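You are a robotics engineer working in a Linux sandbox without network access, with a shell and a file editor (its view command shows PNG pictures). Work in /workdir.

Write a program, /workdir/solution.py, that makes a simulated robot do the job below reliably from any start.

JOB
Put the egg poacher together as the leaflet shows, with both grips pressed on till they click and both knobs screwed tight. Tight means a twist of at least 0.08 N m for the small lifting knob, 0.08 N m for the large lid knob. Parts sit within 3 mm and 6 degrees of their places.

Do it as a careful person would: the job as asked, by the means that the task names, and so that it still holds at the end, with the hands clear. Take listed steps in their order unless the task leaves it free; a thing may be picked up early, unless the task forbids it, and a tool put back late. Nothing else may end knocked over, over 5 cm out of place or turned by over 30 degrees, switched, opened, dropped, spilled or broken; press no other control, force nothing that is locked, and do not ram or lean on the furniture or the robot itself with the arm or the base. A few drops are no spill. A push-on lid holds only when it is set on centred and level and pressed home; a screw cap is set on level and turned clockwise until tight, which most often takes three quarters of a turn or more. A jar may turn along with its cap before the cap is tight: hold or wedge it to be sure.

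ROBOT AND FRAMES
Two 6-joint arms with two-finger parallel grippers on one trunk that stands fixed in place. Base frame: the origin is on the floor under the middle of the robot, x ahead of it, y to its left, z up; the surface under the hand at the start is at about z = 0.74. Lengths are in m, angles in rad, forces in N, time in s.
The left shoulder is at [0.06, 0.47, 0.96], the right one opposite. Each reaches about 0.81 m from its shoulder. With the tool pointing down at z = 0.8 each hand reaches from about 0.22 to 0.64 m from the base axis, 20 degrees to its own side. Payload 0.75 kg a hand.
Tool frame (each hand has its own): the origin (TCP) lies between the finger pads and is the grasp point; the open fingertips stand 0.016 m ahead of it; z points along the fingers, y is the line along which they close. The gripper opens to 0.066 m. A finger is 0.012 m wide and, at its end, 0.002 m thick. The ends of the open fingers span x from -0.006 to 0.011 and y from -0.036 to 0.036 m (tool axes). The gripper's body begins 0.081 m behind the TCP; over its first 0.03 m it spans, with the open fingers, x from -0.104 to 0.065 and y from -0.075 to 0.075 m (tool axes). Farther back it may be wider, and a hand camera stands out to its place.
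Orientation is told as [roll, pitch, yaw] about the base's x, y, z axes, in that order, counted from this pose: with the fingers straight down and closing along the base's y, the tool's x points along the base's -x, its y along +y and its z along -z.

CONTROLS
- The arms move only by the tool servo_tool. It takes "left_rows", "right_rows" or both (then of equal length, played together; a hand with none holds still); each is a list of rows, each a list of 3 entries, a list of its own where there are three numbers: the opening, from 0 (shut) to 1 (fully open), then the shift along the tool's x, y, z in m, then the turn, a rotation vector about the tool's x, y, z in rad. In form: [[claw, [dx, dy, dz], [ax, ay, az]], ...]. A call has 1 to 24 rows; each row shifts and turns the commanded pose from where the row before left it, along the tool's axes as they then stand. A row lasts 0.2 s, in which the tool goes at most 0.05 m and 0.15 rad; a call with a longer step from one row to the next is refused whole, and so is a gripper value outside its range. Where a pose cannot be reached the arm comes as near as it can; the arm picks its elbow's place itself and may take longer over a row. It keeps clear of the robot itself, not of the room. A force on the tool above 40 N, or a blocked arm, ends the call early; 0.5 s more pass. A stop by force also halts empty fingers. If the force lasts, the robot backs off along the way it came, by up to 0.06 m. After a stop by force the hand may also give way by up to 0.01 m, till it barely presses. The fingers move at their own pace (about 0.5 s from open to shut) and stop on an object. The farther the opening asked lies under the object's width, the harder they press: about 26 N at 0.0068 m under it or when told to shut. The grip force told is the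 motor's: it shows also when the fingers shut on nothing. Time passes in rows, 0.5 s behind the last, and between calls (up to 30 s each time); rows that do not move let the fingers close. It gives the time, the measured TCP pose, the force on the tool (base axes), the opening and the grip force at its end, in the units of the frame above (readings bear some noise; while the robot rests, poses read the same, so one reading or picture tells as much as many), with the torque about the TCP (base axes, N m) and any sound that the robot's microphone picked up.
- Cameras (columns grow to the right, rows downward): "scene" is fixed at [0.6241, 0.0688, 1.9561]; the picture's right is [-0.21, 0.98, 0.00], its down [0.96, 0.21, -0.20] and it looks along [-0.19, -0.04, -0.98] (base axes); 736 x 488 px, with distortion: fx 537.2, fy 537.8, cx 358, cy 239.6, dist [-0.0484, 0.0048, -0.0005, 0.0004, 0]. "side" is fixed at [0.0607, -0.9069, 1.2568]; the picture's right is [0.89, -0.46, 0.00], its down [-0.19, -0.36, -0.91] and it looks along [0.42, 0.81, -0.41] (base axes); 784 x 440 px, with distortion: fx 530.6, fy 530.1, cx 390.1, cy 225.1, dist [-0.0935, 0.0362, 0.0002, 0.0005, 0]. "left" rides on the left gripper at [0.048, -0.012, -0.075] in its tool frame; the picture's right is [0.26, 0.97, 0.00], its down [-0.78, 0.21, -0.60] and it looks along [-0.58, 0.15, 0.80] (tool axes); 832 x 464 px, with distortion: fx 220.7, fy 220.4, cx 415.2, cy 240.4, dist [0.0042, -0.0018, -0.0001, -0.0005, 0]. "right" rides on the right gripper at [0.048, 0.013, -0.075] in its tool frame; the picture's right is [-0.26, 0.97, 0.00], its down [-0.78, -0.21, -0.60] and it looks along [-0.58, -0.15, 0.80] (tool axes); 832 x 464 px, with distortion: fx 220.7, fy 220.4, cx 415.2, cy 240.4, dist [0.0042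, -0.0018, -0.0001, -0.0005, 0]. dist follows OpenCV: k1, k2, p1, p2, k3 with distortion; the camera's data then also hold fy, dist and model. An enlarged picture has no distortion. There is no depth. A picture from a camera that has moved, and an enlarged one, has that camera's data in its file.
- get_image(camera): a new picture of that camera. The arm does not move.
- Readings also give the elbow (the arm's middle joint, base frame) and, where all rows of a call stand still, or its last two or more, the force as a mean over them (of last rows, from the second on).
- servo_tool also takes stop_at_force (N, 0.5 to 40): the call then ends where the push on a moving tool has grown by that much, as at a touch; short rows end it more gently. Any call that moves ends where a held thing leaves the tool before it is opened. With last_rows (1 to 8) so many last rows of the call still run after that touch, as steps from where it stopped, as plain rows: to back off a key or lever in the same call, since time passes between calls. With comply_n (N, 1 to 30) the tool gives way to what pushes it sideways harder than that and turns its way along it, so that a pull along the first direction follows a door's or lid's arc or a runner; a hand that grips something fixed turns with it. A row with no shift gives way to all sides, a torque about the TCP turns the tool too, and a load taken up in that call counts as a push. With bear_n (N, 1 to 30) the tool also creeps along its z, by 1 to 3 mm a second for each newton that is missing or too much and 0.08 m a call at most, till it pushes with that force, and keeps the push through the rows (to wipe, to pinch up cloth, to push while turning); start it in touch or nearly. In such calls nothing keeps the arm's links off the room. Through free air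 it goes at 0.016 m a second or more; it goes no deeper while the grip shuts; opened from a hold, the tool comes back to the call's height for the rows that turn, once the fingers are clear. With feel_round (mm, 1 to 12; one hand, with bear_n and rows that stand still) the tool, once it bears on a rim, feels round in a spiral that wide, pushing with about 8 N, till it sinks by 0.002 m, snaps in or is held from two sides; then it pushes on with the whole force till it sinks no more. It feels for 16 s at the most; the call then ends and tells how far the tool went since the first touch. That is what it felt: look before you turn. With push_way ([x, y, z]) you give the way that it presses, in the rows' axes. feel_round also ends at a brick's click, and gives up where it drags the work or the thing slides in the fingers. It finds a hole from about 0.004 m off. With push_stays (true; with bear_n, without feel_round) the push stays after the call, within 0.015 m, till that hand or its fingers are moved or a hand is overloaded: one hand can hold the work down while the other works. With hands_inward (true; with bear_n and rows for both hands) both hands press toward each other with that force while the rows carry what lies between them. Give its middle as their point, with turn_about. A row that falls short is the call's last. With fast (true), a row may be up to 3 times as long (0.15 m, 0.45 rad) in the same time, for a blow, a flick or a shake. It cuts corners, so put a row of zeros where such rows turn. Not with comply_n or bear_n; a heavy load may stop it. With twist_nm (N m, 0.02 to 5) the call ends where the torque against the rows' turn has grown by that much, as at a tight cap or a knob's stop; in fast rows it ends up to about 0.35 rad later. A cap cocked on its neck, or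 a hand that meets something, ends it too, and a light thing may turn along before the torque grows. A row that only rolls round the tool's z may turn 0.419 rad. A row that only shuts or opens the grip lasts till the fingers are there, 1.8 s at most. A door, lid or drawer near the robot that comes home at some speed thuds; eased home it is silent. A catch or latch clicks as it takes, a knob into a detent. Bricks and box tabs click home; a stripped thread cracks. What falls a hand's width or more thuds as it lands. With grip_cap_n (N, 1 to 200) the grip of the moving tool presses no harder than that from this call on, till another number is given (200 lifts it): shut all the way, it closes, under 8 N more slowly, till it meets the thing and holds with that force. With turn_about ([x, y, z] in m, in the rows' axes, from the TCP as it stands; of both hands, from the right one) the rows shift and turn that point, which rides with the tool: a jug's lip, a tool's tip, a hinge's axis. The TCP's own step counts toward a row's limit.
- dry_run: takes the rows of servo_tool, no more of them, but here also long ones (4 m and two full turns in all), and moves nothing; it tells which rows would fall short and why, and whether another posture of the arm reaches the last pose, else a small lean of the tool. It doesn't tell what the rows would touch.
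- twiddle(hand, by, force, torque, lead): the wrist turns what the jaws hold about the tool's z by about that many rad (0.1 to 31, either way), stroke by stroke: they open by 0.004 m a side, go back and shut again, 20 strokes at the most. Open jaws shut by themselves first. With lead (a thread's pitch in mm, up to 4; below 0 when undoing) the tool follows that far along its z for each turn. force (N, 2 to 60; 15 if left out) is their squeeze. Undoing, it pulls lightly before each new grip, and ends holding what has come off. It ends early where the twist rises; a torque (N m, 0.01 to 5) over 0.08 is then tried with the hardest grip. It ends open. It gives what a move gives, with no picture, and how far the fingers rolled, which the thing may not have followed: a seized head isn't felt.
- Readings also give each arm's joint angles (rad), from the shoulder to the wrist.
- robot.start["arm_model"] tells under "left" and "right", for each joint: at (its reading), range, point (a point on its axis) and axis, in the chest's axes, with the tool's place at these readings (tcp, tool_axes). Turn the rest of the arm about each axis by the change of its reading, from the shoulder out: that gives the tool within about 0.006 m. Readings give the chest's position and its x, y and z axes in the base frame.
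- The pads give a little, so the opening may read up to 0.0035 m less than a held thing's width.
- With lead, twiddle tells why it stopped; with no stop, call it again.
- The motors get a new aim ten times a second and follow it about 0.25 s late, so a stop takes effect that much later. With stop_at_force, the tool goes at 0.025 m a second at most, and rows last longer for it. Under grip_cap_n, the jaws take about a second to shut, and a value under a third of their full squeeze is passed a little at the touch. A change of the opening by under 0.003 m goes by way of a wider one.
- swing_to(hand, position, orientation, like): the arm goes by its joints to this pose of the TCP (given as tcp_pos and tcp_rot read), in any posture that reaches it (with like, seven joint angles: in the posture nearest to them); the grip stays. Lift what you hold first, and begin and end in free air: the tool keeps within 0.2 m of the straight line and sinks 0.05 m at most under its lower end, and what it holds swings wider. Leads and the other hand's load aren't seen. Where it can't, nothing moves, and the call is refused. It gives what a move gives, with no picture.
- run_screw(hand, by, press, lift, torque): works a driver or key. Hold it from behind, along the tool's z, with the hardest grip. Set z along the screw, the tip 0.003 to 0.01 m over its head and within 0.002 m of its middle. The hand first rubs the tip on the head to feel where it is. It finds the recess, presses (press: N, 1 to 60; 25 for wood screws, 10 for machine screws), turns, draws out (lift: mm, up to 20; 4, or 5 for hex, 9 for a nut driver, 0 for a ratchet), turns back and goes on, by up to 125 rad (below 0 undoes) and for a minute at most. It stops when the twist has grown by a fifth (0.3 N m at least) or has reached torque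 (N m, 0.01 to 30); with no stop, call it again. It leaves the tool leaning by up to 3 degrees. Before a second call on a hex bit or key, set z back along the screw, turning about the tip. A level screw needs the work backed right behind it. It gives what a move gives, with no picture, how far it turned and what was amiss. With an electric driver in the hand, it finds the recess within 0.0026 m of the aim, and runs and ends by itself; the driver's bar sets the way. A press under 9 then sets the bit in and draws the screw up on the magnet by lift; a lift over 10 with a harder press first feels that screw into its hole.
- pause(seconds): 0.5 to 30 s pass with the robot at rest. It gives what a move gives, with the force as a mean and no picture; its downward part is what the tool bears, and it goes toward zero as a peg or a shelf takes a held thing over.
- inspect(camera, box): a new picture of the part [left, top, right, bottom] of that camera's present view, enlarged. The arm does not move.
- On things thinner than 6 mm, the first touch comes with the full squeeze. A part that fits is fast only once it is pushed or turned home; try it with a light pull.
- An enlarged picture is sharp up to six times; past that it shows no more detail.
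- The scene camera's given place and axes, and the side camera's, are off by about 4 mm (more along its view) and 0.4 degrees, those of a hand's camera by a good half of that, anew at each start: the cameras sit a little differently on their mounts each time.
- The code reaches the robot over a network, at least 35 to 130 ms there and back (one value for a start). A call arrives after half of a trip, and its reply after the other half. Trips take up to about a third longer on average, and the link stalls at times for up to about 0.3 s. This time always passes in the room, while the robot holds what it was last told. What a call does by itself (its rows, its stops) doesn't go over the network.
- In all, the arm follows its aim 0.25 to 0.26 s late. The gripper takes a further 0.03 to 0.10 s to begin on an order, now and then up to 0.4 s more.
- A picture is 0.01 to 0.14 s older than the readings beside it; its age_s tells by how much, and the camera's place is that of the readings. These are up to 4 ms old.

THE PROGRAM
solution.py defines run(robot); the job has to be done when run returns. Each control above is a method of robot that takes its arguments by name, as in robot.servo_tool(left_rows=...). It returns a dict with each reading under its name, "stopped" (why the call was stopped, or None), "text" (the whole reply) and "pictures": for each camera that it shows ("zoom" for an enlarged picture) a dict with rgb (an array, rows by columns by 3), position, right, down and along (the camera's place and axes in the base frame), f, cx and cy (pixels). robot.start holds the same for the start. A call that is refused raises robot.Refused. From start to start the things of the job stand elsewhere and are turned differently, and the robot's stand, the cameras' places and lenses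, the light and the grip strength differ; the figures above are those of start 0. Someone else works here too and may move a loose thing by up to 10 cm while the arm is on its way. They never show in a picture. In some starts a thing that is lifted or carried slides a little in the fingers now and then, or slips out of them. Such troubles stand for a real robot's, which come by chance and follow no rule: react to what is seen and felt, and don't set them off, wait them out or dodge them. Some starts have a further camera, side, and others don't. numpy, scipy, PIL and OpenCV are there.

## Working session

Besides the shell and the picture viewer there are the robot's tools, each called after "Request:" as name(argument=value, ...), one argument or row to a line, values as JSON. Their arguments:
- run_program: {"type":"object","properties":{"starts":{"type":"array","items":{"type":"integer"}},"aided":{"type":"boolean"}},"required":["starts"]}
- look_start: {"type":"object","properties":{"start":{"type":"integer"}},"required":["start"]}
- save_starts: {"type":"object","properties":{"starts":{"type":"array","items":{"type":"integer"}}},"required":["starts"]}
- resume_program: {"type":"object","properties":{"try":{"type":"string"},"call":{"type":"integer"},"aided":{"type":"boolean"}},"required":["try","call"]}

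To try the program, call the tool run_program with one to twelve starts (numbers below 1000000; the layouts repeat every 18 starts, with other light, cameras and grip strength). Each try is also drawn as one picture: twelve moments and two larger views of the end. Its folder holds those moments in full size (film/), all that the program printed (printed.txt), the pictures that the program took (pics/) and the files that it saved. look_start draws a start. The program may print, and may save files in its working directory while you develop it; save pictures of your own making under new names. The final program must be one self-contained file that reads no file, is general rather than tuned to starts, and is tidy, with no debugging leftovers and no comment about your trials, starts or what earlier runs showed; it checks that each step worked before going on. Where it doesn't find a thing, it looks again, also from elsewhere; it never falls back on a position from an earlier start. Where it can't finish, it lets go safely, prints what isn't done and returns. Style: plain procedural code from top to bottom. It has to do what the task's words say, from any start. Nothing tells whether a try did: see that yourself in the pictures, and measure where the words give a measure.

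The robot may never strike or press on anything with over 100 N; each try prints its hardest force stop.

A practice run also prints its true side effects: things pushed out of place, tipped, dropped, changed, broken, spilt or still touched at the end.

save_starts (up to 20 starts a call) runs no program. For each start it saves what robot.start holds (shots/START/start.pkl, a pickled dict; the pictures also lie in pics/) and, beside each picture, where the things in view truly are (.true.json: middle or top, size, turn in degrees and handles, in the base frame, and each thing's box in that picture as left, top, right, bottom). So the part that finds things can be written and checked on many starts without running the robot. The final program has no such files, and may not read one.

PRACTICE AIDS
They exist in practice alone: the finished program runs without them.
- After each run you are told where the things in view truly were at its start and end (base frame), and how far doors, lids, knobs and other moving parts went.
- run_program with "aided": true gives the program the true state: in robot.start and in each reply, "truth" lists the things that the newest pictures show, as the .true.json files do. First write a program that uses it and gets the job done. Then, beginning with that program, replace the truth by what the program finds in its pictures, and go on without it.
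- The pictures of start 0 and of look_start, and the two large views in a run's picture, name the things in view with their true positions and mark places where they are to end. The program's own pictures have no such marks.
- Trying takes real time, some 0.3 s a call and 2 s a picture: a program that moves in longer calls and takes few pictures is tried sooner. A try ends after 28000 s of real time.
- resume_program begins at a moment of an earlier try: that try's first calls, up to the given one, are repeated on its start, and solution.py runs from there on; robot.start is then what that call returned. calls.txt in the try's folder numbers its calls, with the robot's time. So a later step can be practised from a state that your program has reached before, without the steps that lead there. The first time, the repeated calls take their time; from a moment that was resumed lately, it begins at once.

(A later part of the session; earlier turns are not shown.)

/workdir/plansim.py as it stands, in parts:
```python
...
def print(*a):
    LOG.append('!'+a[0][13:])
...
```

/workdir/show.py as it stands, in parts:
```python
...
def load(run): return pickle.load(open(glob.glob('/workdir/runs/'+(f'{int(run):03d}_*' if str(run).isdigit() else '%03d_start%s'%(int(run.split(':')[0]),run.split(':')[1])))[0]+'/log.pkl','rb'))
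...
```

```bash
cd /workdir; cmp solution.py runs/045_start296389/solution.py && echo same; python3 - <<'EOF'
import numpy as np,glob,cv2,re,json
D={296389:"500 6 -91 500 7 -91 463 74 119 540 72 60 574 5 -1 459 -57 -122 536 -58 -62 425 10 178 499 7 -50 504 156 -92 496 -144 89 500 7 71 499 7 -88",
500259:"521 61 -94 520 61 -34 562 124 55 487 130 117 595 57 -3 477 -1 -125 553 -7 -64 445 67 176 520 62 -68 530 211 -94 512 -89 -94 520 61 101 520 62 23",
217412:"519 64 -90 519 65 -90 596 66 -1 557 131 61 558 -1 -60 444 66 179 480 131 120 482 0 -120 518 66 -72 519 214 -90 520 -86 -90 519 65 -30 518 66 -29",
454964:"552 -10 -85 551 -10 -145 583 59 64 509 54 125 627 -4 5 519 -78 -116 594 -72 -56 476 -16 -176 550 -11 -83 539 139 -86 565 -159 -85 551 -10 66 550 -11 -76",
520090:"507 3 -90 507 3 -91 545 67 58 470 69 119 582 3 0 468 -62 -123 543 -63 -61 431 3 -180 506 5 135 508 153 -91 506 -147 90 507 3 83 506 5 -94",
676241:"508 26 -89 508 26 91 470 91 120 545 92 60 584 27 0 548 -39 -59 434 25 -180 472 -40 -119 509 26 -18 506 176 -89 511 -124 -89 508 26 107 509 26 -114",
962219:"523 6 -89 523 8 -89 560 74 60 599 10 1 484 72 122 486 -58 -118 562 -57 -58 446 6 -179 524 7 69 520 156 -89 527 -144 -89 523 8 136 524 7 -32",
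883640:"543 12 82 542 12 22 589 72 52 516 84 111 617 1 -8 569 -58 -68 496 -47 -129 467 22 173 542 12 -167 565 160 -99 521 -137 82 542 12 51 542 12 25",
258502:"469 80 -90 469 80 -150 394 80 180 508 146 61 545 80 0 432 14 -121 431 145 122 507 13 -60 468 81 -9 469 230 90 469 -70 -90 469 80 112 468 81 -125",
503105:"559 16 -88 559 16 -89 634 18 1 594 83 61 519 80 121 483 15 -179 523 -50 -120 597 -49 -59 558 17 159 555 166 -89 563 -134 92 559 16 109 558 17 -131",
962169:"555 29 -90 554 30 90 592 96 61 516 95 121 629 31 1 515 -36 -120 479 30 -180 592 -36 -60 554 29 -112 554 179 -90 555 -121 91 554 30 -167 554 29 -32",
732846:"506 24 -89 506 25 -149 542 91 62 582 26 1 469 90 122 469 -41 -118 430 24 -178 544 -40 -59 505 25 53 503 174 91 509 -126 91 506 25 -84 505 25 -52"}
w=lambda a,p:(a+p/2)%p-p/2
u=lambda a:np.array([np.cos(np.radians(a)),np.sin(np.radians(a))])
for k,s in D.items():
    v=np.array(s.split(),float).reshape(-1,3); pan,pl,cups,lid,gr,sk,lk=v[0],v[1],v[2:8],v[8],v[9:11],v[11],v[12]
    def cup(b): 
        r=[min((np.linalg.norm(c[:2]-b[:2]-76*u(b[2]+a)),abs(w(c[2]-b[2]-a,360))) for a in range(30,360,60)) for c in cups]; return np.max(r,0).round(1)
    g=[min(np.linalg.norm(x[:2]-pan[:2]-150*u(pan[2]+a)) for a in (0,180)) for x in gr]
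    print(k,'plate %.1f/%.0f'%(np.linalg.norm(pl[:2]-pan[:2]),w(pl[2]-pan[2],60)),'cups in plate',cup(pl),'in pan',cup(pan),'lid %.1f'%np.linalg.norm(lid[:2]-pan[:2]),'grips %.1f'%max(g),'knobs',np.linalg.norm(sk[:2]-pl[:2]),np.linalg.norm(lk[:2]-lid[:2]))
def crop(f):
    im=cv2.imread(f); j=json.load(open(f.replace('.png','.json')))
    P=np.array([[x,y,0.75] for x in(0.24,0.74) for y in(-0.6,0.62)])-j['position']
    R=np.c_[j['right'],j['down'],j['along']]; q=P@R; p=q[:,:2]/q[:,2:]*j['f']+[j['cx'],j['cy']]
    M=cv2.getPerspectiveTransform(np.float32(p),np.float32([[0,0],[610,0],[0,250],[610,250]]))
    o=cv2.warpPerspective(im,M,(610,250),flags=cv2.INTER_CUBIC); cv2.putText(o,f.split('start')[1].replace('/pics/',' ')[:-10],(5,20),0,0.6,(0,255,255),2); return o
fs=[f for s in (454964,676241,962219) for f in sorted(glob.glob(f'runs/045_start{s}/pics/*_scene.png'))[1:]]
ims=[crop(f) for f in fs]; ims+=[0*ims[0]]*(len(ims)%2)
cv2.imwrite('v/retry045.png',np.vstack([np.hstack(ims[i:i+2]) for i in range(0,len(ims),2)]))
ims=[]
for d in sorted(glob.glob('runs/045_*')):
    fs=sorted(glob.glob(d+'/pics/*zoom*.png'),key=lambda f:int(re.search(r'/(\d+)_[^/]*$',f)[1]))
    im=cv2.resize(cv2.imread(fs[-1]),(360,238)); cv2.putText(im,d.split('start')[1],(5,20),0,0.6,(0,255,255),2); ims.append(im)
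cv2.imwrite('v/end045.png',np.vstack([np.hstack(ims[i:i+4]) for i in range(0,12,4)]))
EOF
```

```text
same
296389 plate 1.0/0 cups in plate [2.2 1. ] in pan [2.9 1. ] lid 1.4 grips 1.4 knobs 0.0 0.0
500259 plate 1.0/0 cups in plate [1.5 1. ] in pan [2.2 1. ] lid 1.4 grips 1.5 knobs 0.0 0.0
217412 plate 1.0/0 cups in plate [1.4 1. ] in pan [2.2 1. ] lid 2.2 grips 1.0 knobs 0.0 0.0
454964 plate 1.0/0 cups in plate [2.4 1. ] in pan [1.8 1. ] lid 2.2 grips 0.4 knobs 0.0 0.0
520090 plate 0.0/-1 cups in plate [1.7 2. ] in pan [2. 3.] lid 2.2 grips 1.0 knobs 0.0 0.0
676241 plate 0.0/0 cups in plate [2. 1.] in pan [2. 1.] lid 1.0 grips 0.6 knobs 0.0 0.0
962219 plate 2.0/0 cups in plate [1.2 1. ] in pan [2.7 1. ] lid 1.4 grips 1.4 knobs 0.0 0.0
883640 plate 1.0/0 cups in plate [2.9 1. ] in pan [2.5 1. ] lid 1.0 grips 1.2 knobs 0.0 0.0
258502 plate 0.0/0 cups in plate [1.2 2. ] in pan [1.2 2. ] lid 1.4 grips 0.0 knobs 0.0 0.0
503105 plate 0.0/-1 cups in plate [1.9 1. ] in pan [2.3 2. ] lid 1.4 grips 1.2 knobs 0.0 0.0
962169 plate 1.4/0 cups in plate [1.4 1. ] in pan [2.8 1. ] lid 1.0 grips 1.0 knobs 0.0 0.0
732846 plate 1.0/0 cups in plate [2.1 1. ] in pan [2.3 1. ] lid 1.4 grips 0.4 knobs 0.0 0.0
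```

View /workdir/v/retry045.png

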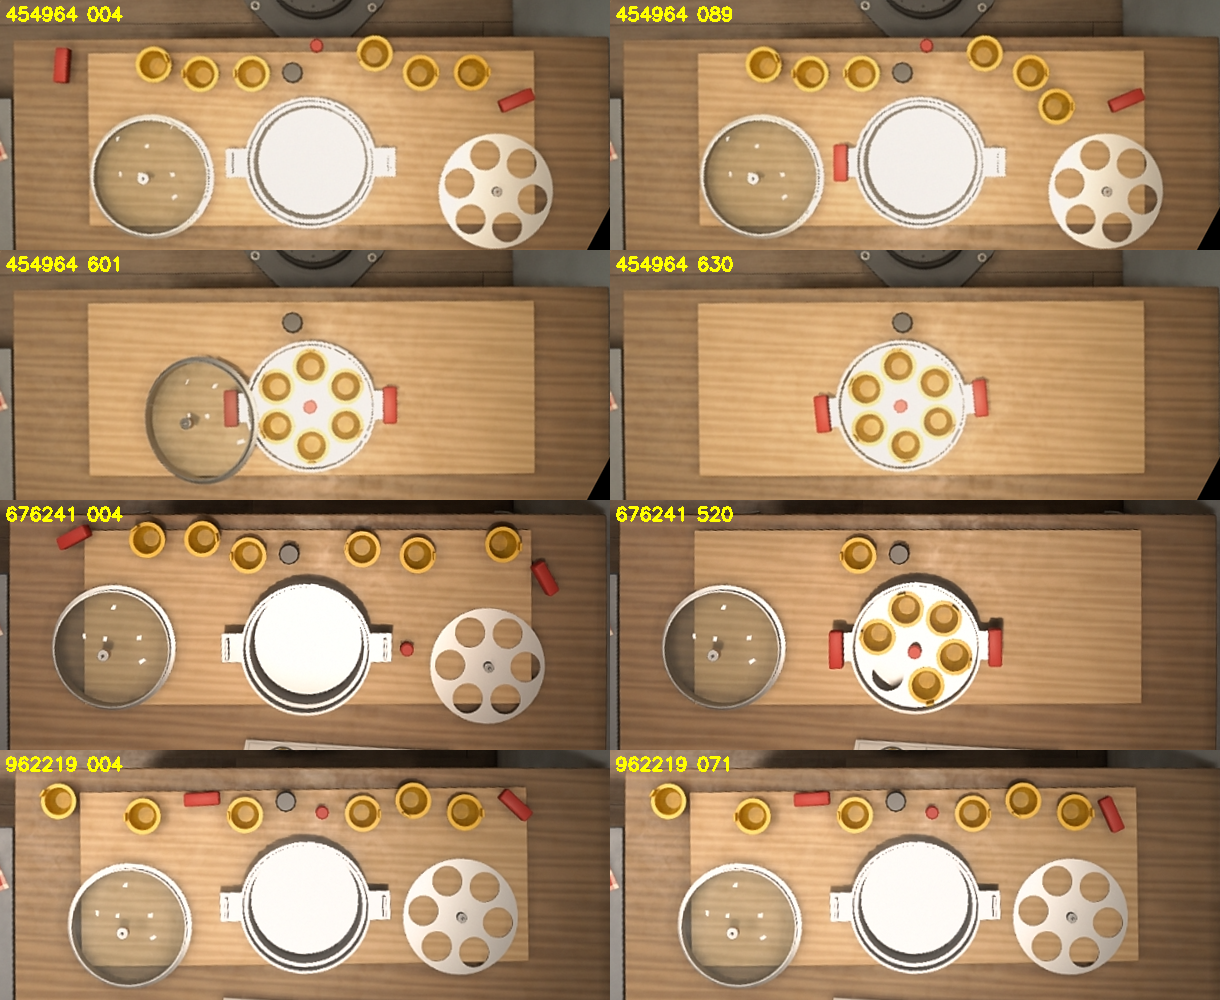

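View /workdir/v/end045.png

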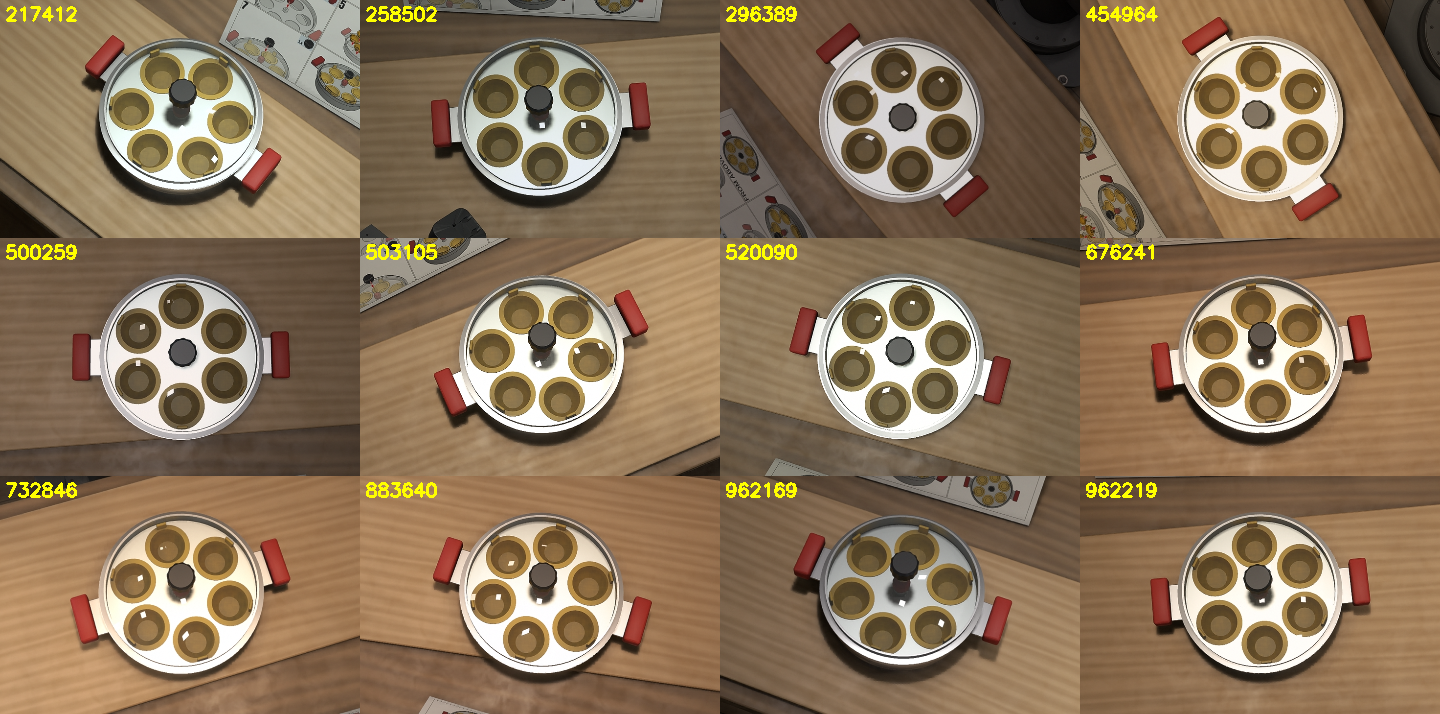

